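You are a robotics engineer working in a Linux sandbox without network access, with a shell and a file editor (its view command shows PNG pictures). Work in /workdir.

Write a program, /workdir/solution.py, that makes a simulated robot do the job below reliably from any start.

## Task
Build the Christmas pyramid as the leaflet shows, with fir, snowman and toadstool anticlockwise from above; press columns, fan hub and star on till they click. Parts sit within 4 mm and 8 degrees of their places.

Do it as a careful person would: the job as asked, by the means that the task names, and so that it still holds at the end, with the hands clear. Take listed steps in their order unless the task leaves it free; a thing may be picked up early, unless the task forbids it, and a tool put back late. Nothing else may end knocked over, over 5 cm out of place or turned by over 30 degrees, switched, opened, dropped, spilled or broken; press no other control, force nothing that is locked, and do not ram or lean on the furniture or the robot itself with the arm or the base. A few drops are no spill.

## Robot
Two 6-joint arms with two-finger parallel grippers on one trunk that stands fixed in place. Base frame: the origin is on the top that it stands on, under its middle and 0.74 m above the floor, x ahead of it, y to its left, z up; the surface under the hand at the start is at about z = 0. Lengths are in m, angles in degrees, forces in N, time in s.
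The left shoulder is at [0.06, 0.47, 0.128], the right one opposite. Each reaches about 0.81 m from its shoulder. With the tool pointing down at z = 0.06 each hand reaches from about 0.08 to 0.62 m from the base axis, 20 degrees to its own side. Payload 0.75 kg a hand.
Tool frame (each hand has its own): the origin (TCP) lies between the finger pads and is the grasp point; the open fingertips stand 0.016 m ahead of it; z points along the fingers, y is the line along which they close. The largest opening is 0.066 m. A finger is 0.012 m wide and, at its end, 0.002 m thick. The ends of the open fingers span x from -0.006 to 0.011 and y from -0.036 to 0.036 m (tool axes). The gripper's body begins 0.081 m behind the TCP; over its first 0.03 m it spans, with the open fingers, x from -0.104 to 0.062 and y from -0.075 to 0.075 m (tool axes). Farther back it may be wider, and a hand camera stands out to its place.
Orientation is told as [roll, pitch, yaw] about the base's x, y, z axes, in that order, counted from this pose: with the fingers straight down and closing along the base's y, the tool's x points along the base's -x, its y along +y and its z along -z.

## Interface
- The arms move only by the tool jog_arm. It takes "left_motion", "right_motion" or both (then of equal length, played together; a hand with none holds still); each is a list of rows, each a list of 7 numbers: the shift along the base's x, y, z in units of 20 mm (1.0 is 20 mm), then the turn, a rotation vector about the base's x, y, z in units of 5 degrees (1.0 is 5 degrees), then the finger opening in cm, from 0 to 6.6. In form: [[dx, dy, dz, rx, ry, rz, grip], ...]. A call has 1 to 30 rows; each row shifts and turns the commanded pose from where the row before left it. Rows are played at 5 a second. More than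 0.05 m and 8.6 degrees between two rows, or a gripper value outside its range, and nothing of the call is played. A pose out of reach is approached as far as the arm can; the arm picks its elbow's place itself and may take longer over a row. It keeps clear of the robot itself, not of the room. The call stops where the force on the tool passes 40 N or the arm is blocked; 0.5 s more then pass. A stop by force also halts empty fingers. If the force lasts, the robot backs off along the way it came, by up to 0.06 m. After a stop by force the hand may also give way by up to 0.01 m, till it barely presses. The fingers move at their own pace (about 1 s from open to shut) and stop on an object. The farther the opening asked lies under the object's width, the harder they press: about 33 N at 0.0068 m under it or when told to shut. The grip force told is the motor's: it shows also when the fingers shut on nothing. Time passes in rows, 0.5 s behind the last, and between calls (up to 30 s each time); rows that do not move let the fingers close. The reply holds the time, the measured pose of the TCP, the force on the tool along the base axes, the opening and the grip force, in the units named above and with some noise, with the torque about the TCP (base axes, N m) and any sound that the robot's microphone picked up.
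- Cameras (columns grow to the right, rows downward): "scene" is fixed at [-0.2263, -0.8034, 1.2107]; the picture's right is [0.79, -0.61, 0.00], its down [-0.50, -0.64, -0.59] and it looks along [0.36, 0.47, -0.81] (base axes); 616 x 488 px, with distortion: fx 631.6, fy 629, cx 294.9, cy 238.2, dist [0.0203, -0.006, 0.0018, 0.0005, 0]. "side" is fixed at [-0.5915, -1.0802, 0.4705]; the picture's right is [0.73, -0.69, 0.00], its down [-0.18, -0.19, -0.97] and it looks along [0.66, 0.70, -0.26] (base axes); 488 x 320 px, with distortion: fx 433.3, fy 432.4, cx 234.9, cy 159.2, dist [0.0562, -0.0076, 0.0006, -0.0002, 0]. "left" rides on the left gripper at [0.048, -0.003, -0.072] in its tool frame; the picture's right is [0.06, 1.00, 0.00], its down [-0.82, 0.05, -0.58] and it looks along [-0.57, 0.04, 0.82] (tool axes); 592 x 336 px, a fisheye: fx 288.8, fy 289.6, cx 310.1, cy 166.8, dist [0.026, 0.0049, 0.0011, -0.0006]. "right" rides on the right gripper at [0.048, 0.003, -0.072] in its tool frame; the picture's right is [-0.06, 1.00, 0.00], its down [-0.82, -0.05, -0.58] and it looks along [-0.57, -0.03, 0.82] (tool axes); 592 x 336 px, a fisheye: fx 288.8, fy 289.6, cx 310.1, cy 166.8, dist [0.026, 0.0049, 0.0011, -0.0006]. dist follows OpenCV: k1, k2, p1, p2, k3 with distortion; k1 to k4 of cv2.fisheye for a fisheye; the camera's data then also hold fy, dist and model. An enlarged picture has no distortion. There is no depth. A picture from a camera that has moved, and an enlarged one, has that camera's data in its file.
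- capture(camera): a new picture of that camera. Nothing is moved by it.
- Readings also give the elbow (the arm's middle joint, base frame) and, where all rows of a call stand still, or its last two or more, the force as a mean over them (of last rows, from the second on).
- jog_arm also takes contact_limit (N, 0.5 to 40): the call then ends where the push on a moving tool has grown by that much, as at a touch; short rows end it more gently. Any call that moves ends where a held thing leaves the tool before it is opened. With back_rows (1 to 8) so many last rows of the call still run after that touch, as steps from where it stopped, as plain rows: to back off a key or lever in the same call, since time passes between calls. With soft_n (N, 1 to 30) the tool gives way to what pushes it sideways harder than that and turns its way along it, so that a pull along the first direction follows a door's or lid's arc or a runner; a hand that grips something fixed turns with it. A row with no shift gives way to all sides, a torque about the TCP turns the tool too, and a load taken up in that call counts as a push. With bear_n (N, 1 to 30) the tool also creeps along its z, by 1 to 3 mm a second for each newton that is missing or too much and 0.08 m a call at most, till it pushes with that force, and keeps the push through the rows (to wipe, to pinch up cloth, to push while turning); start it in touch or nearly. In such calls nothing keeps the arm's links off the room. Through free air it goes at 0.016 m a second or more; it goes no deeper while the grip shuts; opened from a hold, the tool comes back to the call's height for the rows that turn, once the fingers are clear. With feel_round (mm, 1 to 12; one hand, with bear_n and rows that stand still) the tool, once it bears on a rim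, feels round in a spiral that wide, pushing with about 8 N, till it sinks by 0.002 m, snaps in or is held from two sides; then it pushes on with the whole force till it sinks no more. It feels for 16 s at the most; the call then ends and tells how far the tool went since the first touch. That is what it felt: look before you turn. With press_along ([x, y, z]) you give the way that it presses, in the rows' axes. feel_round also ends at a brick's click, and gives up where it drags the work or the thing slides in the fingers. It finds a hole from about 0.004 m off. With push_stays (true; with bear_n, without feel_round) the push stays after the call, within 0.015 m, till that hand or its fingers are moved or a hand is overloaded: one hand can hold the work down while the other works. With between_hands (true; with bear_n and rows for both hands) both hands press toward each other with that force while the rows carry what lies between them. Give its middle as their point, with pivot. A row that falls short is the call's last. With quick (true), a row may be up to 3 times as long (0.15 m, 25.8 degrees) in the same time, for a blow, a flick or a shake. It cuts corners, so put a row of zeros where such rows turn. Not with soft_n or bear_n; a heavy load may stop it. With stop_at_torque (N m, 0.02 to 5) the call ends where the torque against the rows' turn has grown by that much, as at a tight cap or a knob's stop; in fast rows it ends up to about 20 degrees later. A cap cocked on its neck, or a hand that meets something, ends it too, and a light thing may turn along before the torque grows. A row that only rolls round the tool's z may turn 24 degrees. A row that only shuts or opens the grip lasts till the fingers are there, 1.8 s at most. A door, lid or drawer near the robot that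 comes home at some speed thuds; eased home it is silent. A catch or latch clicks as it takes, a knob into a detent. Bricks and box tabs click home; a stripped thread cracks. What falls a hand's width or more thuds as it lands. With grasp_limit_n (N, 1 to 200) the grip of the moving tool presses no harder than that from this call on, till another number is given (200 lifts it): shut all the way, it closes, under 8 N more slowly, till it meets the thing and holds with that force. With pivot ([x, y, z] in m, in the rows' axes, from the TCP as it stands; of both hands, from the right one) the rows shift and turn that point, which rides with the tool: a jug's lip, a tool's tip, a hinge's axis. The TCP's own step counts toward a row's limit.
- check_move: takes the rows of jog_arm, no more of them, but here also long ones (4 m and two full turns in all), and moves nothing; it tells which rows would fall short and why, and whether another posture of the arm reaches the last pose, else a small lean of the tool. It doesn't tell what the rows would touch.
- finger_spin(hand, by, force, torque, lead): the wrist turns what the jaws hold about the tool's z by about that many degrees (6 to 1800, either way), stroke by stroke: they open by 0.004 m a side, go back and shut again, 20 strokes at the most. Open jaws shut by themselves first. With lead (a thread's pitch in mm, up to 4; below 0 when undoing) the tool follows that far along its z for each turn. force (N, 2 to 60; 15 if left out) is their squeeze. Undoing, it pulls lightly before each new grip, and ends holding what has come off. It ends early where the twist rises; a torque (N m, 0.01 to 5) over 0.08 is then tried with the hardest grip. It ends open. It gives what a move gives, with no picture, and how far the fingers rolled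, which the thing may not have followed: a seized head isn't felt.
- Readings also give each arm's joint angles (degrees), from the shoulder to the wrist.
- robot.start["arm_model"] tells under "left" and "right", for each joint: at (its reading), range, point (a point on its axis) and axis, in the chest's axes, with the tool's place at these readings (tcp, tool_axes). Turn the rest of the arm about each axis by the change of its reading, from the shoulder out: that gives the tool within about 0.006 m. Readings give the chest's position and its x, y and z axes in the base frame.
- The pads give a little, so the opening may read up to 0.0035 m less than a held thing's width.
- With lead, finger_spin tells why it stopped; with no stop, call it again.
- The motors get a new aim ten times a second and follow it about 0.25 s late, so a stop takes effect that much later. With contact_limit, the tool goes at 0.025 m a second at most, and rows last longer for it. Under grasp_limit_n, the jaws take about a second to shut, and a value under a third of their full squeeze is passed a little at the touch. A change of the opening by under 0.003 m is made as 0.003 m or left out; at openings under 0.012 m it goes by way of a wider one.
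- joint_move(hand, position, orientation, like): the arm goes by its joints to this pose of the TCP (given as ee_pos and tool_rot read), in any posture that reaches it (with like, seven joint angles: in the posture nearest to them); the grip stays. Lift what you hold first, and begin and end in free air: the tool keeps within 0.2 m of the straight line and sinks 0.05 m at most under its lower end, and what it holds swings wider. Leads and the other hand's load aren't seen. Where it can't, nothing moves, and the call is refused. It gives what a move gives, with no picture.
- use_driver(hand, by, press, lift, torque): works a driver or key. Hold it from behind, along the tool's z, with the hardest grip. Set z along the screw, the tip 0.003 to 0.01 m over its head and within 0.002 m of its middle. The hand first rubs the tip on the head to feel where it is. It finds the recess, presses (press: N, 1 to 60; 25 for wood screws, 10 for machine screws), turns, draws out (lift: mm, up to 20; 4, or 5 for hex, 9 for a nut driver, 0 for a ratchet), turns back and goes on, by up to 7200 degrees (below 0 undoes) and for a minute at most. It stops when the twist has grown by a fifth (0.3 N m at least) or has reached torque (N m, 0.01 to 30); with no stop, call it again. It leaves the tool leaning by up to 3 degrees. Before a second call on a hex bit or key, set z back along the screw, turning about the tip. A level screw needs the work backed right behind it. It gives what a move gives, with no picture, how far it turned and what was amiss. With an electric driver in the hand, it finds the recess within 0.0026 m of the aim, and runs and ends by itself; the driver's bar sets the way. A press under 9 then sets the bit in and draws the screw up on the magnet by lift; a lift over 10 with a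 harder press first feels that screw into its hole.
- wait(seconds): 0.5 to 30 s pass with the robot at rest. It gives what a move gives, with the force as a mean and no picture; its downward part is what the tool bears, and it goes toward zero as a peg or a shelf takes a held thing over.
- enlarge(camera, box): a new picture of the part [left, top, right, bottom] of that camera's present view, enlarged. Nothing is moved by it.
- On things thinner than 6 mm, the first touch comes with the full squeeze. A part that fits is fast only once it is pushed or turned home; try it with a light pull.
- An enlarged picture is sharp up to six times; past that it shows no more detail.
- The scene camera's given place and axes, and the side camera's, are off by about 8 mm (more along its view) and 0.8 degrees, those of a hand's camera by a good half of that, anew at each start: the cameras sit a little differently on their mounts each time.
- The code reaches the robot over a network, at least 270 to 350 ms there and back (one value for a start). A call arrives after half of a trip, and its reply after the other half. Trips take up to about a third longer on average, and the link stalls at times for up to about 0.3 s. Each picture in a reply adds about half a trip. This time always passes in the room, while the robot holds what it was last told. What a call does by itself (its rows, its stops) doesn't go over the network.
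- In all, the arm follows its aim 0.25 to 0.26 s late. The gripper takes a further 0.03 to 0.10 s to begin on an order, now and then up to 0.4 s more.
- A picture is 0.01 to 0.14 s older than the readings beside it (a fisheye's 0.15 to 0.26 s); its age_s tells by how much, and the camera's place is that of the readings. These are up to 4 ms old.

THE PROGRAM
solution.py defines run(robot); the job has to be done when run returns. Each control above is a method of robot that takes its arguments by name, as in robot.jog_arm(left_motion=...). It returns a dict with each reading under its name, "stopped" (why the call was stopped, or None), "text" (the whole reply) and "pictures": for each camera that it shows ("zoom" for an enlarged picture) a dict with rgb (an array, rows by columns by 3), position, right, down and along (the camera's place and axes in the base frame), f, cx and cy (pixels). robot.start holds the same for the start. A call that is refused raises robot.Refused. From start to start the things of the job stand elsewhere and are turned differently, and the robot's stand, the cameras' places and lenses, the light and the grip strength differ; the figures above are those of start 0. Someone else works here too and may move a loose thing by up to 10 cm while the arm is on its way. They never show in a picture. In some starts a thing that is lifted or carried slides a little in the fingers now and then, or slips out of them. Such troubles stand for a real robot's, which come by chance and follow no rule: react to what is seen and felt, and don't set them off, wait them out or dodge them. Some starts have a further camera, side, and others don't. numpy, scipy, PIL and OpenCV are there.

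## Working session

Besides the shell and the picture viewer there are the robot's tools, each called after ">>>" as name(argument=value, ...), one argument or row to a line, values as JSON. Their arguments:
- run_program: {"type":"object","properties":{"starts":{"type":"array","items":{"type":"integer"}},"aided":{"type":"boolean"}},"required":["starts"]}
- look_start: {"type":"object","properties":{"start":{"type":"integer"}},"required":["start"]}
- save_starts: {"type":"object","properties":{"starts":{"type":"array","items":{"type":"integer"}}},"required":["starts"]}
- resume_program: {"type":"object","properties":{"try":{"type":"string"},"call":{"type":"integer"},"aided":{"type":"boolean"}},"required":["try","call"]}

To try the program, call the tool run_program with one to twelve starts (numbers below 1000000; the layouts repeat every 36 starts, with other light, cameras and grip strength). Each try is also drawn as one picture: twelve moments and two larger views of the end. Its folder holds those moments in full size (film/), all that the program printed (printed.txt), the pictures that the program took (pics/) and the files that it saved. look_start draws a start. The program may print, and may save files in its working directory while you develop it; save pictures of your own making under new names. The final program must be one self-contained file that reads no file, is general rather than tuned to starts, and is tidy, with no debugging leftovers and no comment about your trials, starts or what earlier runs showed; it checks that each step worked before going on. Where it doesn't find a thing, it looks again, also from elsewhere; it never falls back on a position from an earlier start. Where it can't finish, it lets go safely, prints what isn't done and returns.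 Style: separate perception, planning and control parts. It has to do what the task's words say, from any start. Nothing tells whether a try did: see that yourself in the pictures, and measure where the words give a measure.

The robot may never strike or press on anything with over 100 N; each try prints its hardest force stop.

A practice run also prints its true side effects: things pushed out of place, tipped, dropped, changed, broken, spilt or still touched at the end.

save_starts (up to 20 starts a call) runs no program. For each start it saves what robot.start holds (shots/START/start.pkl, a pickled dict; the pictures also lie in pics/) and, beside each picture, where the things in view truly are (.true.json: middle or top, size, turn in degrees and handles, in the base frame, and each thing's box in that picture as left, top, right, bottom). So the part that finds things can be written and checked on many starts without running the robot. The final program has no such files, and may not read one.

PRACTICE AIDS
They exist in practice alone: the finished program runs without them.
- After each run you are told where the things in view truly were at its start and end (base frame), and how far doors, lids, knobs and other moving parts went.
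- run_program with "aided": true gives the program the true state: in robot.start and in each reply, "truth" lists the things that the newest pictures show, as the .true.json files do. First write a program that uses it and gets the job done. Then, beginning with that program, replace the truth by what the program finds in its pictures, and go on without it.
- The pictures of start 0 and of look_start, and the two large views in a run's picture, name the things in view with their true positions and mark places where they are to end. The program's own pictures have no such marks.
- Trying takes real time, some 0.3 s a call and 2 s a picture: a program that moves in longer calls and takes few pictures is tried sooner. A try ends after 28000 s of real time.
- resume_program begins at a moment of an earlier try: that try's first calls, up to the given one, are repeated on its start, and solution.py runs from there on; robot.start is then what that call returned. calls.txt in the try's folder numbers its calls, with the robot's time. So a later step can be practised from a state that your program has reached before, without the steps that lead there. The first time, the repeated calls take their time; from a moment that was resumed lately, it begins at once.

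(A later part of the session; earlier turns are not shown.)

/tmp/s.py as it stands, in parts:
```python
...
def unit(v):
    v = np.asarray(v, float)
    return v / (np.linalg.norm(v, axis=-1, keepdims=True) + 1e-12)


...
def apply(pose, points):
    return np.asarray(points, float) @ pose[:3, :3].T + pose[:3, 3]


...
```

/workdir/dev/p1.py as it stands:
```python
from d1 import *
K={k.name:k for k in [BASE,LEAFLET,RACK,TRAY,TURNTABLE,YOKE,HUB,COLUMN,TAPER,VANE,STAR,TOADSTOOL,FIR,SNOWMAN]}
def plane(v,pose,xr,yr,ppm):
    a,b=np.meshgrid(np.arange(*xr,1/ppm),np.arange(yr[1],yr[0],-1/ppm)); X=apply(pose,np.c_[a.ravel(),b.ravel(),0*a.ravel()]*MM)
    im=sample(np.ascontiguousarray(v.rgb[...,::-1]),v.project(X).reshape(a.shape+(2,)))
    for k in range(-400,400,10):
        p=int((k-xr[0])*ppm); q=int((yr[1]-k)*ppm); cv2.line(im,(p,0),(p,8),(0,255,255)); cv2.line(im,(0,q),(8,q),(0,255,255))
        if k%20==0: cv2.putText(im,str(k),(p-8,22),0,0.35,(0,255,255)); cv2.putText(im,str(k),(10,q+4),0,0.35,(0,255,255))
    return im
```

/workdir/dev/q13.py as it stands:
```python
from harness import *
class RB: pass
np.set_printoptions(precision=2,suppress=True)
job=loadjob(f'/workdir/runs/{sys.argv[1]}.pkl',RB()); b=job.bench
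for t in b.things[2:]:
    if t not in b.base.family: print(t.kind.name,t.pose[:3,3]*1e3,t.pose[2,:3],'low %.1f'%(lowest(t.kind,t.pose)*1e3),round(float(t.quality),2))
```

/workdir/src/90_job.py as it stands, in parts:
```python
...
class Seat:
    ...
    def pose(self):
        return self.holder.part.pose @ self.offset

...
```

```bash
cd /workdir/dev; cat ../src/30_shapes.py; cat ../src/40_vision.py
```

```text
def surface_points(meshes, spacing):
    """Points on the skin of a body, about that far apart."""
    found = []
    for mesh in meshes:
        corners = mesh.verts[mesh.faces]
        longest = np.linalg.norm(corners - np.roll(corners, 1, 1), axis=2).max(1)
        steps = np.ceil(longest / spacing).astype(int)
        for count in np.unique(steps):
            shares = [(i, j, count - i - j) for i in range(count + 1) for j in range(count + 1 - i)]
            found.append((np.array(shares) / count @ corners[steps == count]).reshape(-1, 3))
    points = np.vstack(found)
    points = points[np.argsort(-np.linalg.norm(points - points.mean(0), axis=1))]
    cells = np.floor(points / spacing + 0.5).astype(int) @ [1, 1000, 1000000]
    return points[np.unique(cells, return_index=True)[1]]


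class Kind:
    """A sort of thing: its shape, its symmetry about z (0 for round) and its telling paint."""

    def __init__(self, name, meshes, folds, paint, usual_down=-EZ, rocks=False):
        self.name, self.meshes, self.folds, self.paint = name, meshes, folds, paint
        self.verts = np.vstack([mesh.verts for mesh in meshes])
        low, high = self.verts.min(0), self.verts.max(0)
        self.box = np.vstack([oblong(low[0], high[0], low[1], high[1], z) for z in (low[2], high[2])])
        self.middle = (low + high) / 2
        self.radius = np.linalg.norm(self.verts - self.middle, axis=1).max()
        self.usual_down, self.rocks = unit(usual_down), rocks

    @cached_property
    def fine(self):
        return surface_points(self.meshes, max(2 * MM, self.radius / 30))

    @cached_property
    def coarse(self):
        return surface_points(self.meshes, max(8 * MM, self.radius / 14))

    @cached_property
    def rests(self):
        """The poses in which it lies on the plane z = 0, the usual one first; the mean one if it rocks."""
        corners = np.vstack([mesh.verts[mesh.faces] for mesh in self.meshes])
        centre = np.average(corners.sum(1) / 4, 0, np.linalg.det(corners))
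        hull = ConvexHull(self.verts - centre)
        downs = [self.usual_down] if self.rocks else []
        for plane in hull.equations[np.argsort(hull.equations[:, :3] @ -self.usual_down)]:
            down = plane[:3]
            tipped = unit(down + [turn_between(EZ, down) @ polar(0.14, k * 30 * DEG) for k in range(12)])
            apart = [min(angle_between(rot(EZ * turn) @ down, other) for turn in self.turns) for other in downs]
            if (hull.points @ tipped.T).max(0).min() > -plane[3] - 0.05 * MM and min(apart, default=9) > 25 * DEG:
                downs.append(down)
        return [frame(turn_between(down, -EZ), EZ * (self.verts @ down).max()) for down in downs]

    @property
    def turns(self):
        """The turns about its z that leave it as it was."""
        return np.linspace(0, 2 * np.pi, self.folds or 24, endpoint=False)


def thirds(radius, z=0.0, first=0.0):
    return [polar(radius, first + k * 120 * DEG, z) for k in range(3)]


def peg(radius, bottom, top, paint, at=(0, 0, 0)):
    return lathe([(0, bottom), (radius, bottom), (radius, top - 1), (radius - 0.9, top), (0, top)], paint, at, 14)


def ring(inner, outer, height, paint, at=(0, 0, 0)):
    return lathe([(inner, 0), (outer, 0), (outer, height), (inner, height)], paint, at, closed=True)


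def base_meshes():
    top = 24.3
    cup = [(0, top), (16.9, top), (16.9, 27.2), (10.1, 27.2), (10.1, 40), (7.04, 40), (7.04, 24.5), (0, 24.5)]
    return ([lathe([(0, 0), (100, 0), (105, 7), (105, 14.7), (100.26, top), (0, top)], BROWN, sides=60),
             lathe([(0, top), (12.9, top), (12.9, 28.1), (0, 28.1)], GOLD), peg(2.5, 28.1, 45, STEEL)]
            + [peg(3.9, top, 36.8, WOOD, at) for at in thirds(68.5)]
            + [lathe(cup, [GOLD] * 5 + [HOLLOW] * 2, at) for at in thirds(83.41, first=60 * DEG)])


def turntable_meshes():
    spindle = [(0, 7.2), (8.87, 7.2), (8.87, 23.3), (6.47, 28.6), (6.47, 92.9), (3.87, 97.3),
               (3, 97.3), (3, 133.5), (1.7, 135), (0, 135)]
    return ([lathe([(0, 0), (51.66, 0), (51.66, 6.5), (51.17, 7.2), (0, 7.2)], [RED] * 3 + [WHITE], sides=48),
             lathe(spindle, [WOOD] * 6 + [STEEL] * 3, sides=18)]
            + [peg(2.9, 7.2, 17.3, WOOD, at) for at in thirds(34)])


def yoke_meshes():
    return ([ring(3.83, 14.27, 10.7, GREEN)] + [ring(4.45, 11.58, 10.7, GREEN, at) for at in thirds(68.6)]
            + [block(10, 60.6, -6.6, 6.6, 0.3, 10.3, GREEN, upright((0, 0, 0), k * 120 * DEG)) for k in range(3)])


def hub_meshes():
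    sockets = [upright((0, 0, 0), k * 60 * DEG) for k in range(6)]
    return ([lathe([(0, 0), (28.65, 0), (28.65, 19.86), (27.71, 21), (0, 21)], RED, sides=36), peg(3.5, 21, 30.8, WOOD)]
            + [block(12.91, 25.68, -5.2, 5.2, 20, 21.02, HOLLOW, socket) for socket in sockets])


def vane_meshes():
    half = [(25.9, 9.95), (71, 22.05), (76.7, 21.2), (81, 18.2), (87.7, 7.7)]
    blade = half + [(89.3, 0)] + [(x, -y) for x, y in half[::-1]]
    return [block(-5, 31.5, -4.9, 4.9, 0, 12, WOOD), block(-5, 5, -4, 4, -16, 0, WOOD),
            loft([[(x, y, z) for x, y in blade] for z in (-1.25, 1.25)], WOOD, frame(rot(EX * 30 * DEG), (0, 0, 6)))]


def star_meshes():
    collar = [(0, 12), (3.73, 12), (3.73, 1), (4.73, 0), (8.95, 0), (8.95, 13.15), (5.1, 17.7), (3.5, 29), (0, 29)]
    angles, radii = np.arange(10) * 36 * DEG, np.tile([18.88, 8.78], 5)
    rims = [np.c_[radii * np.sin(angles), np.full(10, y), 33.73 + radii * np.cos(angles)] for y in (-2.28, 2.28)]
    return [lathe(collar, [HOLLOW] * 2 + [GOLD] * 6), Mesh([(0, -5, 33.73)] + rims + [(0, 5, 33.73)], GOLD)]


def rack_meshes():
    return [block(-79, 79, -54, 54, 0, 18.5, PALE)]


def tray_meshes():
    return [block(-32, 32, -99.5, 99.5, 0, 30, PALE)] + [
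        block(x - 5.7, x + 5.7, y - 4.6, y + 4.6, 29.8, 30.02, HOLLOW) for x in (-19.5, 19.5) for y in (-69.7, 0, 69.7)]


def leaflet_meshes():
    outline = [(0, 0), (142, 266), (146, 264), (200, 0)]
    return [loft([[(x, y, z) for x, z in outline] for y in (-210, 210)], WHITE)]


BASE = Kind("base", base_meshes(), 3, BROWN)
TURNTABLE = Kind("turntable", turntable_meshes(), 3, WHITE)
FIR = Kind("fir", [lathe([(0, 0), (8.83, 0), (8.83, 12.85), (13.87, 12.85), (6.27, 26.76), (10.88, 26.76),
                          (4.38, 39.65), (7.88, 39.65), (1, 54.5), (0, 54.5)], [HOLLOW] * 2 + [GREEN] * 7)], 0, GREEN)
SNOWMAN = Kind("snowman", [lathe([(0, 0), (10.2, 0), (13.44, 11.06), (11.63, 19.5), (8.92, 24.84), (8.9, 26.77),
                                  (9.36, 31.66), (7.2, 39.25), (10.86, 39.25), (10.86, 40.7), (6.9, 40.7),
                                  (6.9, 51.64), (0, 51.64)], [WHITE] * 4 + [RED] + [WHITE] * 2 + [BLACK] * 5)], 0, WHITE)
TOADSTOOL = Kind("toadstool", [lathe([(0, 0), (9.09, 0), (8.86, 12), (6.11, 24.8), (13.9, 24.8), (13.9, 28.5), (12.4, 32.5),
                                      (10.6, 36), (7.5, 38.7), (3.8, 40.6), (0, 41)], [WHITE] * 3 + [RED] * 7)], 0, RED)
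COLUMN = Kind("column", [lathe([(0, 0), (10.87, 0), (10.87, 15.9), (6.9, 20.25), (9.23, 24.86), (6.9, 29.76),
                                (9.04, 47.6), (6.94, 78), (9.19, 82.76), (6.94, 87.73), (9.9, 91.87), (9.9, 104.8),
                                (3.9, 104.8), (3.9, 115.9), (2.2, 118), (0, 118)],
                               [WOOD] * 3 + [RED] * 2 + [WOOD] * 2 + [RED] * 2 + [WOOD] * 6, sides=20)], 0, WOOD)
TAPER = Kind("taper", [lathe([(0, 0), (6.87, 0), (6.87, 59.5), (1.95, 67.4), (0, 67.4)], RED, sides=20)], 0, RED)
YOKE = Kind("yoke", yoke_meshes(), 3, GREEN)
HUB = Kind("hub", hub_meshes(), 6, RED)
VANE = Kind("vane", vane_meshes(), 1, WOOD, usual_down=(0.2, 0.6, -0.77))
STAR = Kind("star", star_meshes(), 2, GOLD, usual_down=(0, -0.985, 0.17), rocks=True)
RACK = Kind("rack", rack_meshes(), 2, PALE)
TRAY = Kind("tray", tray_meshes(), 2, PALE)
LEAFLET = Kind("leaflet", leaflet_meshes(), 1, WHITE)

SLOTS = {COLUMN: [upright(np.array([x, y, 18.5]) * MM) for x in (-55, 0, 55) for y in (-28, 28)],
         TAPER: [upright(np.array([x, y, 6.0]) * MM) for x in (-55, 0, 55) for y in (-28, 28)],
         VANE: [upright(np.array([side * 19.5, y, 30.5]) * MM, (1 - side) * 90 * DEG)
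                for y in (-69.7, 0, 69.7) for side in (-1, 1)]}

HOLDERS = {COLUMN: RACK, TAPER: RACK, VANE: TRAY}
KIT = {RACK: 1, TRAY: 1, TURNTABLE: 1, YOKE: 1, HUB: 1, COLUMN: 3, TAPER: 3, VANE: 6, STAR: 1, TOADSTOOL: 1, FIR: 1,
       SNOWMAN: 1}

WIDEST = 0.066

# The gripper as six-sided pieces in the tool's frame; a finger's y counts from its inner tip.
FINGER_RINGS = [oblong(-1.2, 9, 0, 1.9, 16.3), oblong(-17, 18.6, 4, 20.5, -30), oblong(-28, 28, 5, 26, -50),
                oblong(-24, 24, 5, 26, -75)]
FINGER = [np.vstack(pair) * MM for pair in zip(FINGER_RINGS, FINGER_RINGS[1:])]
PALM = [np.vstack([oblong(x0, x1, -y, y, z0), oblong(x0, x1, -y, y, z1)]) * MM for x0, x1, y, z0, z1 in
        [(-23, 23, 78, -104, -71), (37, 67, 14, -97, -67), (-108, 40, 28, -144, -90), (-38, 38, 38, -230, -100)]]
FINGER_MESHES = {side: [loft([ring * [1, side, 1] for ring in FINGER_RINGS], BLACK)] for side in (1, -1)}


def finger_bodies(tool, gap):
    """Both fingers as bodies that can hide things from a camera."""
    return [(meshes, tool @ frame(None, EY * side * gap / 2)) for side, meshes in FINGER_MESHES.items()]


class Thing:
    """A thing at the pose where it was last seen, and the parts that have been fitted to it."""

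    def __init__(self, kind, pose, quality=1.0):
        self.kind, self.pose, self.quality, self.fitted = kind, pose, quality, []

    def move_to(self, pose):
        for part in self.fitted:
            part.move_to(pose @ inverse(self.pose) @ part.pose)
        self.pose = pose

    @property
    def family(self):
        return [self] + [member for part in self.fitted for member in part.family]

    @property
    def assembly(self):
        """The meshes of the thing and of all that is fitted to it, in its own frame."""
        return [mesh.moved(inverse(self.pose) @ member.pose) for member in self.family for mesh in member.kind.meshes]

    @property
    def body(self):
        return self.kind.meshes, self.pose

    @property
    def middle(self):
        return apply(self.pose, self.kind.middle)


# ----------------------------------------------------------------------------
# Perception: pictures, and the fit of a model's edges to them
# ----------------------------------------------------------------------------

class Lens:
    """Projection of a pinhole, a radially distorted or a fisheye camera."""

    def __init__(self, picture):
        self.focal = np.array([picture["f"], picture.get("fy", picture["f"])], float)
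        self.centre = np.array([picture["cx"], picture["cy"]], float)
        self.model = picture.get("model")
        self.dist = picture.get("dist")
        self.size = np.array(picture["rgb"].shape[1::-1])

    def _stretch(self, radius):
        k, square = self.dist, radius * radius
        if self.model == "fisheye":
            return 1 + square * (k[0] + square * (k[1] + square * (k[2] + square * k[3])))
        return 1 + square * (k[0] + square * k[1]) if self.model else np.ones_like(radius)

    def project(self, points):
        points = np.atleast_2d(points)
        aside = np.hypot(points[:, 0], points[:, 1]) + 1e-12
        if self.model == "fisheye":
            radius = np.minimum(np.arctan2(aside, points[:, 2]), 1.8)
        else:
            radius = np.minimum(aside / np.maximum(points[:, 2], 1e-6), 2.5)
        return points[:, :2] * (radius * self._stretch(radius) / aside)[:, None] * self.focal + self.centre

    def rays(self, pixels):
        flat = (np.atleast_2d(pixels) - self.centre) / self.focal
        seen = np.hypot(flat[:, 0], flat[:, 1]) + 1e-12
        radius = seen
        for _ in range(6 if self.model else 0):
            radius = seen / self._stretch(radius)
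        angle = radius if self.model == "fisheye" else np.arctan(radius)
        return np.c_[flat * (np.sin(angle) / seen)[:, None], np.cos(angle)]

    def shows(self, pixels, margin=0):
        return np.all((pixels >= margin) & (pixels <= self.size - 1 - margin), axis=-1)


def told_pose(picture):
    """The camera pose that comes with a picture."""
    u, _, v = np.linalg.svd(np.c_[picture["right"], picture["down"], picture["along"]])
    return frame(u @ v, picture["position"])


def sample(image, pixels):
    pixels = pixels.astype(np.float32)
    return cv2.remap(image, pixels[..., 0], pixels[..., 1], cv2.INTER_LINEAR, borderMode=cv2.BORDER_REPLICATE)


class View:
    """A picture with the pose of its camera and the bodies that ride with that camera."""

    def __init__(self, picture, pose, tint=(0, 0, 0)):
        self.rgb, self.lens, self.pose, self.tint, self.riders = picture["rgb"], Lens(picture), pose, tint, []
        tone = tones(self.rgb)
        self.tone, self.shade = (tone * 1000).astype(np.int16), shade_numbers(tone)

    def likeness(self, paint):
        return likeness_table(self.tint)[paint][self.shade]

    @property
    def eye(self):
        return self.pose[:3, 3]

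    def project(self, points):
        return self.lens.project(apply(inverse(self.pose), np.atleast_2d(points)))

    def rays(self, pixels):
        return self.lens.rays(pixels) @ self.pose[:3, :3].T

    def on_level(self, pixels, height):
        rays = self.rays(pixels)
        return self.eye + rays * ((height - self.eye[2]) / np.minimum(rays[:, 2:], -0.02))

    def scale(self, point):
        """Pixels per metre at a point."""
        return self.lens.focal[0] / norm(point - self.eye)

    def covered(self, bodies):
        """A mask of where these bodies, and those that ride with the camera, lie in the picture."""
        mask = np.zeros(self.shade.shape, np.uint8)
        for meshes, pose in list(bodies) + self.riders:
            for mesh in meshes:
                pixels = np.clip(self.project(apply(pose, mesh.verts)), -3000, 3000)
                cv2.fillConvexPoly(mask, cv2.convexHull(pixels.astype(np.int32)), 1)
        return mask

    def cast(self, pixels, bodies):
        """Distance, paint, normal and body number of what each pixel would show."""
        rays = self.rays(pixels)
        depth = np.full(len(rays), 9.0)
        paint = np.full(len(rays), TABLE)
        normal = np.zeros((len(rays), 3))
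        owner = np.full(len(rays), -1)
        for number, (meshes, pose) in enumerate(bodies):
            eye, beams = apply(inverse(pose), self.eye), rays @ pose[:3, :3]
            for mesh in meshes:
                hit, distance, face = mesh.cast(eye, beams)
                nearer = distance < depth[hit]
                hit, face = hit[nearer], face[nearer]
                depth[hit], paint[hit], owner[hit] = distance[nearer], mesh.paint[face], number
                normal[hit] = mesh.normals[face] @ pose[:3, :3].T
        return depth, paint, normal, owner


class Outline:
    """Points along the edges that a body would show in a view, with the paints on both sides."""

    def __init__(self, view, meshes, pose, scenery=(), most=450):
        eye = apply(inverse(pose), view.eye)
        ends = np.vstack([mesh.verts[mesh.visible_edges(eye)] for mesh in meshes])
        tips = view.project(apply(pose, ends.reshape(-1, 3))).reshape(-1, 2, 2)
        span = np.clip(tips, -30, view.lens.size + 30)
        length = np.linalg.norm(tips[:, 1] - tips[:, 0], axis=1)
        length *= np.all(np.abs(span[:, 1] - span[:, 0]) + (span[:, 0] == tips[:, 0]) > 0, 1)
        total = np.cumsum(np.minimum(length, 900))
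        spacing = max(2.5, total[-1] / most / 1.5)
        marks = np.arange(spacing / 2, total[-1], spacing)
        edge = np.searchsorted(total, marks)
        share = ((total[edge] - marks) / np.minimum(length[edge], 900))[:, None]
        points = ends[edge, 0] * share + ends[edge, 1] * (1 - share)
        world = apply(pose, points)
        pixels = view.project(world)
        along = unit(view.project(apply(pose, points + 1e-4 * unit(ends[edge, 1] - ends[edge, 0]))) - pixels)
        across = np.c_[-along[:, 1], along[:, 0]]
        bodies = [(meshes, pose)] + list(scenery) + view.riders
        probes = np.vstack([pixels, pixels - 1.6 * across, pixels + 1.6 * across])
        depth, paint, normal, owner = (np.stack(np.split(x, 3)) for x in view.cast(probes, bodies))
        keep = view.lens.shows(pixels, 3) & (depth[0] > np.linalg.norm(world - view.eye, axis=1) - 0.6 * MM)
        keep &= (owner[1] == 0) | (owner[2] == 0)
        self.step = np.abs(depth[1] - depth[2]) > 3 * MM + 8 / view.scale(pose[:3, 3])
        keep &= (paint[1] != paint[2]) | self.step | (np.sum(normal[1] * normal[2], 1) < 0.8)
        self.view, self.step, self.source = view, self.step[keep], (edge[keep], share[keep])
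        self.points, self.pixels, self.across = points[keep], pixels[keep], across[keep]
        self.paint, self.own = paint[1:, keep], owner[1:, keep] == 0
        self.plain = self.paint[0] != self.paint[1]

    def __len__(self):
        return len(self.points)

    def _suits(self, pixels, side):
        """Likeness of the pixels (one row a point) to the paint expected on that side."""
        x, y = np.moveaxis(np.clip(np.rint(pixels), 0, self.view.lens.size - 1).astype(int), -1, 0)
        value = likeness_table(self.view.tint)[self.paint[side][:, None], self.view.shade[y, x]]
        floor = np.where(self.own[side], 0.04, 0.2)[:, None]
        return floor + (1 - floor) * value

    def find_edges(self, reach):
        """Offsets and merits of the likeliest picture edges on the normal of each point."""
        offsets = np.arange(-reach - 2, reach + 3.0)
        line = self.pixels[:, None] + self.across[:, None] * offsets[:, None]
        along = np.c_[self.across[:, 1], -self.across[:, 0]][:, None]
        tone = sum(sample(self.view.tone, line + k * along) for k in (-1.3, 0, 1.3)) / 3000
        weights = np.where(self.plain[:, None], [1.0, 1.0, 0.6], [0.3, 0.3, 1.0])[:, None]
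        slope = np.linalg.norm((tone[:, 2:] - tone[:, :-2]) * weights, axis=2)
        before, here, after = slope[:, :-2], slope[:, 1:-1], slope[:, 2:]
        peak = (here >= before) & (here > after)
        place = offsets[2:-2] + 0.5 * (after - before) / np.maximum(2 * here - before - after, 1e-6) * peak
        spots = self.pixels[:, None] + self.across[:, None] * place[..., None]
        merit = peak * here ** 2 / (here ** 2 + 0.07 ** 2) * self.view.lens.shows(spots, 2)
        merit *= self._suits(spots - 2.5 * self.across[:, None], 0) * self._suits(spots + 2.5 * self.across[:, None], 1)
        best = np.argsort(-merit, 1)[:, :8]
        return np.take_along_axis(place, best, 1), np.take_along_axis(merit, best, 1)

    def best_shift(self, reach):
        """The shift in the picture that suits the paints best, and its score."""
        step = max(1.0, reach / 16)
        grid = np.arange(-reach, reach + 0.1, step)
        shifts = np.stack(np.meshgrid(grid, grid), -1).reshape(-1, 2)
        score = np.zeros(len(shifts))
        spots = self.pixels[:, None] + shifts
        for depth in (0.8 * step + 1, 2 * step + 2):
            offset = depth * self.across[:, None]
            score += (self._suits(spots - offset, 0) * self._suits(spots + offset, 1))[self.plain].sum(0)
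        score *= (1 - 0.1 * np.sum(shifts ** 2, 1) / reach ** 2) / (2 * max(self.plain.sum(), 1))
        return shifts[score.argmax()], score.max()

    def misfit(self, pose):
        """Offset of each point along its normal at another pose, and its rate with a twist."""
        world = apply(pose, self.points)
        pixels = self.view.project(world)
        rate = np.stack([np.sum((self.view.project(world + 1e-5 * axis) - pixels) * self.across, 1)
                         for axis in np.eye(3)], 1) / 1e-5
        return np.sum((pixels - self.pixels) * self.across, 1), np.c_[rate, np.cross(world - pose[:3, 3], rate)]


def spread(shift, tilt, spin=None, rise=None):
    """Information matrix of a pose that is known within these limits (m, degrees)."""
    sigma = [shift, shift, shift if rise is None else rise, tilt * DEG, tilt * DEG,
             (tilt if spin is None else spin) * DEG]
    return np.diag(1 / np.square(sigma))


def spread_about(pose, pivot, shifts, turns):
    """The same for limits that hold along and about the axes of another frame."""
    axes = pivot[:3, :3].T
    rates = np.block([[axes, -axes @ skew(pivot[:3, 3] - pose[:3, 3])], [np.zeros((3, 3)), axes]])
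    return rates.T @ np.diag(np.r_[shifts, np.multiply(turns, DEG)] ** -2.0) @ rates


Fit = namedtuple("Fit", "pose information quality count")
NO_FIT = Fit(None, np.zeros((6, 6)), 0.0, 0)


def fit_body(views, meshes, guess, prior, scenery=(), reach=3 * MM, start=None, most=450):
    """Refine the pose of a body till its edges lie on those of the pictures."""
    pose = guess if start is None else start
    for sharpen in (1, 0.35, 0):
        tracks = []
        for view in views:
            outline = Outline(view, meshes, pose, scenery, most)
            if len(outline) >= 8:
                scale = view.scale(apply(pose, outline.points.mean(0)))
                width = float(np.clip(sharpen * reach * scale, 3, 60))
                tracks.append((outline, width, 0.7 + 0.07 * MM * scale, *outline.find_edges(int(width) + 2)))
        if not tracks:
            return NO_FIT
        for narrow in (0.6, 0.5, 0.4, 0.3, 0.25, 0.2, 0.2):
            information, pull, hits = np.zeros((6, 6)), np.zeros(6), []
            for outline, width, blur, places, merits in tracks:
                offset, rate = outline.misfit(pose)
                sigma = max(narrow * width, blur)
                errors = places - offset[:, None]
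                votes = merits * np.exp(-0.5 * (errors / sigma) ** 2)
                weight = 1 / (votes.sum(1) + 0.12) / (4 * sigma ** 2)
                information += rate.T @ (rate * (weight * votes.sum(1))[:, None])
                pull += rate.T @ (weight * (votes * errors).sum(1))
                hit = (merits * np.exp(-0.5 * (errors / (1.5 * blur)) ** 2)).max(1)
                hits.append(np.c_[np.minimum(hit / 0.4, 1), np.where(outline.plain, 1, 0.25)])
            pose = nudged(pose, np.linalg.solve(information + prior, pull - prior @ twist_between(guess, pose)))
    hits = np.vstack(hits)
    return Fit(pose, information, float(np.average(hits[:, 0], weights=hits[:, 1])), len(hits))


def slide_to_match(view, meshes, pose, reach, scenery=(), level=False):
    """Shift a pose across the line of sight (or on its level) to where the paints suit best."""
    outline = Outline(view, meshes, pose, scenery, most=160)
    if outline.plain.sum() < 8:
        return pose, 0.0
    middle = apply(pose, outline.points.mean(0))
    shift, score = outline.best_shift(max(3.0, reach * view.scale(middle)))
    pixel = view.project(middle) + shift
    moved = view.on_level(pixel, middle[2]) if level else view.eye + view.rays(pixel) * norm(middle - view.eye)
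    return shifted(pose, moved[0] - middle), score
```

```bash
cd /workdir/dev; cat > q14.py <<'E'
from harness import *
np.set_printoptions(precision=2,suppress=True)
k=VANE
corners = np.vstack([mesh.verts[mesh.faces] for mesh in k.meshes])
centre = np.average(corners.sum(1) / 4, 0, np.linalg.det(corners)); print(centre*1e3)
# basin sizes by quasi-static descent
rng=np.random.default_rng(0); V=k.verts-centre
d=unit(rng.normal(size=(1500,3)))
for step in (0.08,0.05,0.03,0.02,0.01):
  for _ in range(60):
    c=unit(d[:,None]+np.r_[np.zeros((1,3)),unit(rng.normal(size=(10,3)))*step][None])
    h=(c@V.T).max(2); d=c[np.arange(len(d)),h.argmin(1)]
ups=np.array([r[2,:3] for r in k.rests]); n=(-d@ups.T).argmax(1)
for i,r in enumerate(k.rests): print(i,r[2,:3],'roll %.0f'%(np.arctan2(-r[2,1],r[2,2])/DEG),'com z %.1f'%(apply(r,centre)[2]*1e3),'mid z %.1f'%(apply(r,k.middle)[2]*1e3),'shank z %.1f'%(apply(r,np.array([15,0,6])*MM)[2]*1e3),'share %.2f'%np.mean(n==i))
print(len(GRIPS[VANE]))
import itertools
for key,g in itertools.groupby(GRIPS[VANE],lambda g:(tuple((g.point*1e3).round()),round(g.width*1e3,1),g.rough,tuple(g.pose[:3,1].round(2)))): print(key,len(list(g)))
E
timeout 100 python3 q14.py; grep -h -A4 "pt\[13.0" ../runs/03[2-5]*/trace.txt | cut -c1-150 | grep -v "land\|see vane" | head -70
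```

```text
[33.69 -0.    4.32]
0 [-0.21 -0.6   0.77] roll 38 com z 12.2 mid z 7.9 shank z 17.3 share 0.25
1 [ 0.   -0.9   0.44] roll 64 com z 12.6 mid z 11.1 shank z 13.3 share 0.04
2 [-0.14  0.    0.99] roll -0 com z 16.0 mid z 11.6 shank z 20.4 share 0.00
3 [ 0.18 -0.98  0.06] roll 87 com z 12.0 mid z 13.4 shank z 8.7 share 0.15
4 [0.   0.56 0.83] roll -34 com z 19.0 mid z 16.3 shank z 20.4 share 0.00
5 [ 0.19 -0.85 -0.49] roll 120 com z 15.3 mid z 18.6 shank z 10.9 share 0.00
6 [1. 0. 0.] roll -0 com z 38.7 mid z 47.2 shank z 20.0 share 0.01
7 [0.19 0.98 0.06] roll -87 com z 12.5 mid z 14.0 shank z 9.0 share 0.00
8 [ 0.08  0.   -1.  ] roll -180 com z 10.8 mid z 14.7 shank z 7.6 share 0.00
9 [-0.1   0.44 -0.89] roll -154 com z 8.8 mid z 10.8 shank z 9.2 share 0.55
136
((np.float64(10.0), np.float64(0.0), np.float64(8.0)), 9.8, False, (np.float64(0.0), np.float64(1.0), np.float64(0.0))) 13
((np.float64(15.0), np.float64(0.0), np.float64(7.0)), 9.8, False, (np.float64(0.0), np.float64(1.0), np.float64(0.0))) 10
((np.float64(10.0), np.float64(0.0), np.float64(8.0)), 9.8, False, (np.float64(-0.0), np.float64(-1.0), np.float64(-0.0))) 14
((np.float64(15.0), np.float64(0.0), np.float64(7.0)), 9.8, False, (np.float64(-0.0), np.float64(-1.0), np.float64(-0.0))) 11
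((np.float64(42.0), np.float64(0.0), np.float64(6.0)), np.float64(32.1), True, (np.float64(0.0), np.float64(0.84), np.float64(0.54))) 9
((np.float64(42.0), np.float64(0.0), np.float64(6.0)), np.float64(32.1), True, (np.float64(-0.0), np.float64(-0.84), np.float64(-0.54))) 9
((np.float64(58.0), np.float64(0.0), np.float64(6.0)), np.float64(41.1), True, (np.float64(0.0), np.float64(0.82), np.float64(0.57))) 9
((np.float64(58.0), np.float64(0.0), np.float64(6.0)), np.float64(41.1), True, (np.float64(-0.0), np.float64(-0.82), np.float64(-0.57))) 9
((np.float64(15.0), np.float64(0.0), np.float64(6.0)), np.float64(15.2), True, (np.float64(0.0), np.float64(0.77), np.float64(0.64))) 8
((np.float64(15.0), np.float64(0.0), np.float64(6.0)), np.float64(15.2), True, (np.float64(-0.0), np.float64(-0.77), np.float64(-0.64))) 9
((np.float64(15.0), np.float64(0.0), np.float64(6.0)), np.float64(13.0), True, (np.float64(0.0), np.float64(0.95), np.float64(0.31))) 8
((np.float64(15.0), np.float64(0.0), np.float64(6.0)), np.float64(13.0), True, (np.float64(-0.0), np.float64(-0.95), np.float64(-0.31))) 9
((np.float64(13.0), np.float64(-2.0), np.float64(10.0)), 36.5, True, (np.float64(1.0), np.float64(0.0), np.float64(0.0))) 9
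((np.float64(13.0), np.float64(-2.0), np.float64(10.0)), 36.5, True, (np.float64(-1.0), np.float64(-0.0), np.float64(-0.0))) 9
  465 == vane l tilt0^ pt[13.0, -2.0, 10.0] c8.7 e69 stop at [488.5 158.9  18.4]
--
  591 == vane l tilt0^ pt[13.0, -2.0, 10.0] c15.8 e113 stop at [482.4 160.6  17.2]
--
  487 == vane l tilt30^ pt[13.0, -2.0, 10.0] c4.8 e127 stop at [460.4 268.   16.1]
  490 !! the vane is not where it was | None
  490 checkpoint 177 real 577 cpu 43
  560 base anew q0.83 0.83 [-1.4 -0.9 -0.3 -0.4 -0.4 -0.2]
--
 1531 == vane l tilt70^ pt[13.0, -2.0, 10.0] c7.3 e144 stop at [468.3 264.3   8. ]
--
  428 == vane l tilt40v pt[13.0, -2.0, 10.0] c4.7 e134 stop at [469.9 311.2  16.2]
--
  547 == vane l tilt40v pt[13.0, -2.0, 10.0] c4.9 e119 stop at [145.8 136.5  15.7]
  569 pad miss [ 0.4 -0.9  1.3]
--
  503 == vane l tilt60^ pt[13.0, -2.0, 10.0] c6.6 e111 stop at [411.5 330.7  15.9]
```

```bash
cd /workdir/dev; grep -n '!!\|==' ../runs/035_start80/trace.txt | cut -c1-140 | tail -32; echo; grep -n '!!\|==' ../runs/035_start90/trace.txt | cut -c1-140| tail -24
```

```text
3:  191 == turntable r tilt20v pt[0.0, 0.0, 80.0] c0.1 e70  at [ 249.1 -174.1    0.2]
24:  260 == toadstool l tilt60v pt[0.0, 0.0, 27.0] c5.1 e103  at [ 121.6 -201.3    0. ]
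43:  310 == snowman r tilt30v pt[0.0, 0.0, 48.0] c0.5 e63  at [ 179.1 -278.7    0. ]
65:  379 == fir r tilt30v pt[0.0, 0.0, 27.0] c0.2 e97  at [485.4 -13.2   0. ]
87:  428 == vane l tilt40v pt[13.0, -2.0, 10.0] c4.7 e134 stop at [469.9 311.2  16.2]
98:  470 !! the vane is not between the fingers | None
110:  547 == vane l tilt40v pt[13.0, -2.0, 10.0] c4.9 e119 stop at [145.8 136.5  15.7]
120:  594 == star l tilt100^ pt[0.0, 0.0, 7.0] c7.4 e134 stop at [447.7 159.6  14. ]
131:  638 == vane l tilt29v pt[15.0, 0.0, 6.0] c4.4 e78 stop at [401.9 153.6  17. ]
141:  680 == column r tilt30v pt[0.0, 0.0, 98.0] c0.2 e69  at [ 459.2 -344.    18. ]
164:  737 == column r tilt30v pt[0.0, 0.0, 98.0] c0.2 e69  at [ 357.6 -383.5   17.4]
189:  798 == column r tilt20v pt[0.0, 0.0, 98.0] c0.1 e90  at [ 406.9 -364.9   17.7]
213:  852 == taper r tilt20v pt[0.0, 0.0, 48.0] c0.4 e77 stop at [ 375.2 -435.7    5.5]
228:  899 == taper l tilt10v pt[0.0, 0.0, 48.0] c0.2 e79  at [180.9  59.8   0. ]
248:  951 == taper r tilt10v pt[0.0, 0.0, 48.0] c0.2 e69  at [ 482.2 -398.1    6.3]
277: 1024 == taper r tilt10v pt[0.0, 0.0, 48.0] c0.2 e70  at [ 426.7 -416.3    5.9]
299: 1096 == yoke r tilt10v pt[26.0, 0.0, 8.0] c1.2 e62  at [ 414.  -182.7    0.4]
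323: 1150 == hub r tilt20v pt[0.0, 0.0, 12.0] c1.0 e63  at [131.4 -26.5   0.2]
355: 1222 == vane l tilt30v pt[15.0, 0.0, 7.0] c1.6 e73  at [439.4 500.5  15.3]
381: 1293 == vane l tilt20v pt[10.0, 0.0, 8.0] c1.7 e80  at [141.9 196.1  15.8]
401: 1350 == vane l tilt20v pt[10.0, 0.0, 8.0] c2.4 e61  at [295.2 418.   15.2]
453: 1476 == vane l tilt30v pt[15.0, 0.0, 7.0] c2.9 e60  at [206.8 298.7  18.5]
476: 1532 == vane l tilt20^ pt[15.0, 0.0, 7.0] c6.5 e51  at [442.3 177.1  15.8]
499: 1602 !! no vane can be brought to its place | None
514: 1674 !! no vane can be brought to its place | None
529: 1754 !! no vane can be brought to its place | None
544: 1832 !! no vane can be brought to its place | None
559: 1911 !! no vane can be brought to its place | None
574: 1989 !! no vane can be brought to its place | None
589: 2066 !! no vane can be brought to its place | None

255:  967 == vane r tilt19v pt[15.0, 0.0, 6.0] c4.3 e117 stop at [205.6  84.6  17.2]
266: 1008 == star l tilt110^ pt[0.0, 0.0, 7.0] c9.0 e122 stop at [124.5 202.6  11.1]
277: 1045 == column r tilt40v pt[0.0, 0.0, 98.0] c0.7 e64  at [ 454.9 -357.    17.4]
309: 1123 == column r tilt40v pt[0.0, 0.0, 98.0] c0.8 e65  at [ 508.9 -362.4   17.7]
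330: 1170 == column r tilt20v pt[0.0, 0.0, 98.0] c0.2 e69  at [ 564.3 -367.1   18.3]
353: 1223 == taper r tilt20v pt[0.0, 0.0, 48.0] c0.4 e64 stop at [ 503.5 -416.8    5.5]
363: 1256 == taper l tilt10v pt[0.0, 0.0, 48.0] c0.2 e78  at [202.8 101.    0. ]
384: 1308 == taper r tilt20v pt[0.0, 0.0, 48.0] c0.2 e65  at [ 557.5 -422.7    5.9]
408: 1370 == taper r tilt20v pt[0.0, 0.0, 48.0] c0.2 e67  at [ 449.3 -411.3    5. ]
429: 1419 == yoke r tilt20v pt[26.0, 0.0, 8.0] c1.6 e59  at [ 413.5 -195.7    0.9]
474: 1532 == hub l tilt20v pt[0.0, 0.0, 12.0] c0.7 e76  at [207.5 217.6   0.3]
502: 1600 == vane l tilt30v pt[15.0, 0.0, 7.0] c1.1 e75  at [235.7 399.3  16.2]
523: 1650 == vane l tilt20v pt[10.0, 0.0, 8.0] c1.5 e81  at [341.9 481.1  16. ]
571: 1762 == vane r tilt30v pt[10.0, 0.0, 8.0] c1.7 e68  at [ 197.6 -258.1   15.8]
620: 1877 == vane l tilt20v pt[10.0, 0.0, 8.0] c2.7 e63  at [395.7 323.   30. ]
649: 1947 == vane l tilt30v pt[15.0, 0.0, 7.0] c2.8 e62  at [497.1 461.9  15.8]
674: 2004 == vane l tilt10v pt[10.0, 0.0, 8.0] c3.9 e55  at [404.9 165.3  16.9]
704: 2073 !! the vane is not seen to be home | None
723: 2304 == star l tilt100^ pt[0.0, 0.0, 7.0] c8.9 e127 stop at [315.  260.8  10.7]
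734: 2359 !! no vane can be brought to its place | None
753: 2586 == star l tilt100v pt[0.0, 0.0, 7.0] c8.5 e126 stop at [268.1 242.4  10.8]
764: 2647 !! no vane can be brought to its place | None
783: 2873 == star l tilt100^ pt[0.0, 0.0, 7.0] c8.5 e127 stop at [269.9 246.9  10.6]
794: 2927 !! no vane can be brought to its place | None
```

```bash
cd /workdir/dev; sed -n 674,722p ../runs/035_start90/trace.txt | cut -c1-170; sed -n 87,100p ../runs/035_start80/trace.txt | cut -c1-170; timeout 60 python3 q13.py 035_start80/$(ls -v ../runs/035_start80 | grep ^cp | tail -1 | sed 's/.pkl//'); grep -h -B3 "not between" ../runs/03[2-5]*/trace.txt | cut -c1-140 | head -70; cat v.py z1.py
```

```text
 2004 == vane l tilt10v pt[10.0, 0.0, 8.0] c3.9 e55  at [404.9 165.3  16.9]
 2017 see vane q0.83 0.84 n268 [ 0.8 -1.  -3.3  1.6  0.1  0.1] [195]
 2022 land [ 0.9 -0.2  0.1] j[ 0.   0.  -0.  -0.1 -0.2  0.3]
 2022 see vane q0.84 0.82 n714 [-3.8 -5.2 -9.8  4.4 -7.7  2.5] [196]
 2022 pad miss [-3.1 -0.2 10.7]
 2026 land [0.3 0.3 1.4] j[ 0.  -0.2  0.   0.1 -0.  -0.1]
 2026 see vane q0.74 0.64 n682 [ 0.  -0.2 -0.5 -0.1  0.   0.1] [197]
 2026 pad miss [ 0.1 -0.4  1.9]
 2028 gap 8.8 of 9.8 force 32.5
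 2031 gap 8.8 of 9.8 force 33.3
 2037 gap 8.8 of 9.8 force 32.6
 2037 see vane q0.75 0.75 n365 [-0.8  0.6 -0.3  1.7 -0.4 -0.3] [198]
 2037 whole q0.75 n164 [-0.4 -0.5 -0.5 -0.   0.  -0.1]
 2037 confirm hub q0.66 n107 [ 0.1  0.1  0.2 -0.  -0.  -0.4] [199]
 2042 land [ 0.1  1.3 -0.5] j[ 0.1  0.1 -0.   0.1  0.3  0. ]
 2045 land [-0.6  0.5  0.3] j[-0.1 -0.5  0.8  0.1 -0.5  0.1]
 2048 sink to 11.5: at 10.0 off [0.2 1.7] F[-4.0, 4.5, -2.7] 
 2050 sink to 5.5: at 5.6 off [-0.7  0.5] F[-1.5, 0.6, -2.1] 
 2052 sink to -1.0: at -0.4 off [0.  0.7] F[-0.7, 0.8, -0.5] 
 2062 whole q0.72 n322 [-0.1 -0.7 -0.2 -0.   0.  -0.1]
 2062 confirm hub q0.80 n149 [ 0.1 -0.2 -0.1  0.  -0.   0.2] [200]
 2062 occupant vane q0.14 n261 [-0.3  0.2  3.2 -2.2  0.6  0.5] [201]
 2067 spin hub q0.63 n169 -> [(-6, 0.64), (0, 0.63)]
 2067 whole q0.68 n238 [ 0.6 -0.5 -0.5 -0.  -0.   0.1]
 2067 confirm hub q0.84 n206 [ 0.1 -0.2 -0.2  0.   0.   0. ] [202]
 2067 occupant vane q0.13 n522 [-0.2  0.4 -3.4  0.5 -1.4 -3.6] [203]
 2073 spin hub q0.65 n147 -> [(-6, 0.62), (0, 0.65)]
 2073 whole q0.64 n222 [ 0.   0.1 -0.   0.  -0.   0. ]
 2073 confirm hub q0.77 n262 [-0.2 -0.1  0.3 -0.   0.  -0.6] [204]
 2073 occupant vane q0.12 n760 [-0.4 -0.5 -1.7 -1.5 -2.7 -3.1] [205]
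 2073 !! the vane is not seen to be home | None
 2073 checkpoint 810 real 2467 cpu 90
 2136 base anew q0.73 0.73 [-1.4 -0.8 -0.3 -1.  -0.3  0.6]
 2141 whole q0.74 n269 [-0.   0.7 -0.4  0.  -0.  -0.3]
 2141 confirm hub q0.80 n271 [-0.  -0.3  0.7  0.   0.   0.2] [206]
 2147 whole q0.71 n260 [ 1.4 -0.4 -0.7 -0.  -0.  -0.4]
 2147 confirm hub q0.78 n244 [-0.4  0.2  0.3  0.   0.   0.2] [207]
 2147 occupant vane q0.90 n868 [-1.1  0.2  1.9  0.  -1.4  0.1] [208]
 2147 occupant vane q0.84 n857 [-1.6 -0.1  2.   1.8 -0.4  0.4] [209]
 2147 occupant vane q0.60 n626 [-1.1 -0.2 -0.1 -0.4  1.4  0.2] [210]
 2147 occupant vane q0.66 n637 [-1.1  0.4  1.9  0.8  1.5  0.2] [211]
 2147 occupant vane q0.04 n709 [ 0.4 -0.4 -1.4 -0.5 -0.3 -1.9] [212]
 2147 occupant vane q0.82 n690 [-1.6  0.2  1.9 -0.6 -1.2  0.4] [213]
 2147 stock [('rack', 0.83), ('tray', 0.72), ('star', 0.67)] missing ['vane']
 2226 base anew q0.69 0.69 [-0.6 -0.8 -0.1 -0.3 -0.1 -0.1]
 2226 stock [('rack', 0.97), ('tray', 0.75), ('star', 0.64)] missing ['vane']
 2304 base anew q0.73 0.73 [ 0.   1.7 -0.1 -0.1  0.2 -0.6]
 2304 stock [('rack', 0.81), ('tray', 0.71), ('star', 0.66)] missing ['vane']
 2304 checkpoint 903 real 2829 cpu 156
  428 == vane l tilt40v pt[13.0, -2.0, 10.0] c4.7 e134 stop at [469.9 311.2  16.2]
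  444 see vane q0.81 0.81 n426 [ 0.6 -1.4 -1.2 -0.   0.9 -0.2] [26]
  448 land [-1.8  1.2  0.2] j[ 0.1 -0.2  0.4  0.1  0.1 -0.1]
  453 land [ 2.1 -0.2  1.4] j[ 0.1 -0.  -0.2 -0.1 -0.1  0.2]
  458 land [ 1.2 -0.5  0.7] j[-0.   0.1 -0.4  0.   0.2  0. ]
  458 see vane q0.75 0.75 n890 [-0.5 -0.2 -1.4  0.7  0.2 -0.3] [27]
  458 pad miss [-1.4  0.1  2. ]
  460 gap 35.8 of 36.5 force 33.8
  462 gap 35.8 of 36.5 force 32.8
  462 forced drop
  470 gap 0.0 of 36.5 force 25.5
  470 !! the vane is not between the fingers | None
  470 checkpoint 170 real 547 cpu 35
  537 base anew q0.72 0.72 [-1.1  0.  -0.4 -0.1  0.3 -0.7]
rack [ 413.11 -392.64   -0.19] [-0.   -0.02  1.  ] low -1.6 0.7
tray [420.27 313.76   5.61] [ 0.07 -0.03  1.  ] low 0.0 0.7
vane [461.74 310.4   21.48] [-0.03 -1.    0.03] low 0.0 0.68
star [310.79 364.4   11.06] [ 0.    0.98 -0.18] low -0.4 0.71
  230 pad miss [ 1.1 -0.7  0.6]
  232 gap 11.6 of 12.9 force 33.0
  235 gap 4.4 of 12.9 force 32.8
  235 !! the turntable is not between the fingers | None
--
  324 stock [('rack', 0.97), ('tray', 0.65), ('yoke', 0.98), ('hub', 0.69), ('column', 0.91), ('column', 0.75), ('column', 0.81), ('taper', 
  330 == set aside turntable r tilt20v pt[0.0, 0.0, 80.0] c0.1 e154
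  333 gap 4.8 of 12.9 force 32.7
  333 !! the turntable is not between the fingers | None
--
  425 stock [('rack', 0.95), ('tray', 0.62), ('yoke', 0.99), ('hub', 0.66), ('column', 0.79), ('column', 0.71), ('column', 0.82), ('taper', 
  430 == set aside turntable r tilt20v pt[0.0, 0.0, 80.0] c0.1 e97
  436 gap 4.8 of 12.9 force 32.6
  436 !! the turntable is not between the fingers | None
--
  530 stock [('rack', 0.95), ('tray', 0.6), ('yoke', 0.98), ('hub', 0.65), ('column', 0.83), ('column', 0.67), ('column', 0.8), ('taper', 0.
  535 == set aside turntable r tilt20v pt[0.0, 0.0, 80.0] c0.1 e133
  544 gap 4.8 of 12.9 force 32.8
  544 !! the turntable is not between the fingers | None
--
  639 stock [('rack', 0.93), ('tray', 0.57), ('yoke', 0.98), ('hub', 0.66), ('column', 0.89), ('column', 0.75), ('column', 0.82), ('taper', 
  646 == set aside turntable r tilt20v pt[0.0, 0.0, 80.0] c0.1 e135
  655 gap 4.8 of 12.9 force 33.2
  655 !! the turntable is not between the fingers | None
--
  747 stock [('rack', 0.94), ('tray', 0.58), ('yoke', 0.98), ('hub', 0.67), ('column', 0.86), ('column', 0.73), ('column', 0.81), ('taper', 
  753 == set aside turntable r tilt20v pt[0.0, 0.0, 80.0] c0.1 e102
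  762 gap 4.6 of 12.9 force 32.9
  762 !! the turntable is not between the fingers | None
--
  930 stock [('rack', 0.83), ('yoke', 0.9), ('hub', 0.65), ('column', 0.83), ('column', 0.76), ('column', 0.62), ('taper', 0.91), ('taper', 
  930 == set aside turntable r tilt20v pt[0.0, 0.0, 80.0] c0.2 e141
  944 gap 4.8 of 12.9 force 32.8
  944 !! the turntable is not between the fingers | None
--
  498 see vane q0.52 0.43 n778 [ 1.   0.1  0.4 -0.3 -2.8  1.6] [36]
  498 pad miss [-0.9  1.2 -1.3]
  500 gap 0.0 of 36.5 force 23.6
  500 !! the vane is not between the fingers | None
--
  636 see vane q0.44 0.38 n804 [ 1.2  0.3  2.9 -1.9  1.1  0.5] [44]
  636 pad miss [-0.1 -0.4 -1.5]
  638 gap 0.0 of 36.5 force 25.7
  638 !! the vane is not between the fingers | None
--
 2014 see star q0.78 0.76 n650 [-0.1 -0.  -0.2 -3.1 -1.7  0.7] [179]
 2014 pad miss [0.6 0.3 1.1]
 2016 gap 0.0 of 22.2 force 25.3
 2016 !! the star is not between the fingers | None
--
 2116 see star q0.61 0.62 n707 [ 0.7 -0.   0.2 -0.1 -0.4  0. ] [184]
 2116 pad miss [-0.2  0.   0.1]
 2118 gap 0.0 of 22.2 force 25.6
 2118 !! the star is not between the fingers | None
--
 2224 see star q0.63 0.61 n713 [-0.1 -0.2 -0.2  0.  -0.   0.1] [189]
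 2224 pad miss [-0.5 -0.9  1. ]
 2226 gap 0.0 of 22.2 force 26.0
 2226 !! the star is not between the fingers | None
--
 1849 see star q0.61 0.60 n735 [ 0.2 -0.3  0.  -0.2 -0.4 -0. ] [156]
 1849 pad miss [-0.2 -0.9  0.2]
 1851 gap 0.0 of 22.2 force 25.9
 1851 !! the star is not between the fingers | None
--
  688 gap 18.4 of 19.8 force 33.2
  688 forced drop
  697 gap 0.0 of 19.8 force 22.3
  697 !! the column is not between the fingers | None
--
from p1 import *
# python v.py 028 start:n start:n ... : overlays of traced views
ims=[];lab=[]
for a in sys.argv[2:]:
    s,n=a.split(':'); d=f'/workdir/runs/{sys.argv[1]}_start{s}'
    p,k,pose,text=pickle.load(open(f'{d}/v{int(n):03d}.pkl','rb')); v=unpackview(p); ims.append(overlay(v,[(K[k].meshes,pose)])); lab.append(a+' '+text[:34])
sheet(ims,cols=min(len(ims),3 if len(ims)!=4 else 2),size=592 if len(ims)<3 else 440,labels=lab)
from p1 import *
ims=[];lab=[]
for a in sys.argv[2:]:
    s,n=a.split(':'); d=f'/workdir/runs/{sys.argv[1]}_start{s}'
    p,k,pose,text=pickle.load(open(f'{d}/v{int(n):03d}.pkl','rb')); v=unpackview(p)
    c=v.project(apply(pose,[[.018,0,.006]] if k=='vane' else [K[k].middle]))[0].astype(int); w=110
    raw=(255*(v.rgb[...,::-1]/255.)**.6).astype(np.uint8); v2=copy.copy(v); v2.rgb=np.ascontiguousarray(raw[...,::-1])
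    M=np.array([[2,0,-(c[0]-w)*2],[0,2,-(c[1]-w)*2.]])
    ims.append(cv2.warpAffine(raw,M,(440,440),flags=cv2.INTER_CUBIC)); lab.append(a)
    im=ims[-1].copy(); o=Outline(v,K[k].meshes,pose,most=250)
    for u,pl in zip(o.pixels,o.plain): cv2.circle(im,tuple(np.rint((M@np.r_[u,1])*8).astype(int)),6,(0,255,0) if pl else (255,0,255),-1,cv2.LINE_AA,3)
    ims.append(im); lab.append(text[:30])
sheet(ims[::2]+ims[1::2],cols=len(ims)//2,labels=lab[::2]+lab[1::2])
```

```bash
cd /workdir/dev; timeout 100 python3 v.py 035 90:195 90:196 90:197 90:198 90:199 90:201
```

```text
(no output)
```

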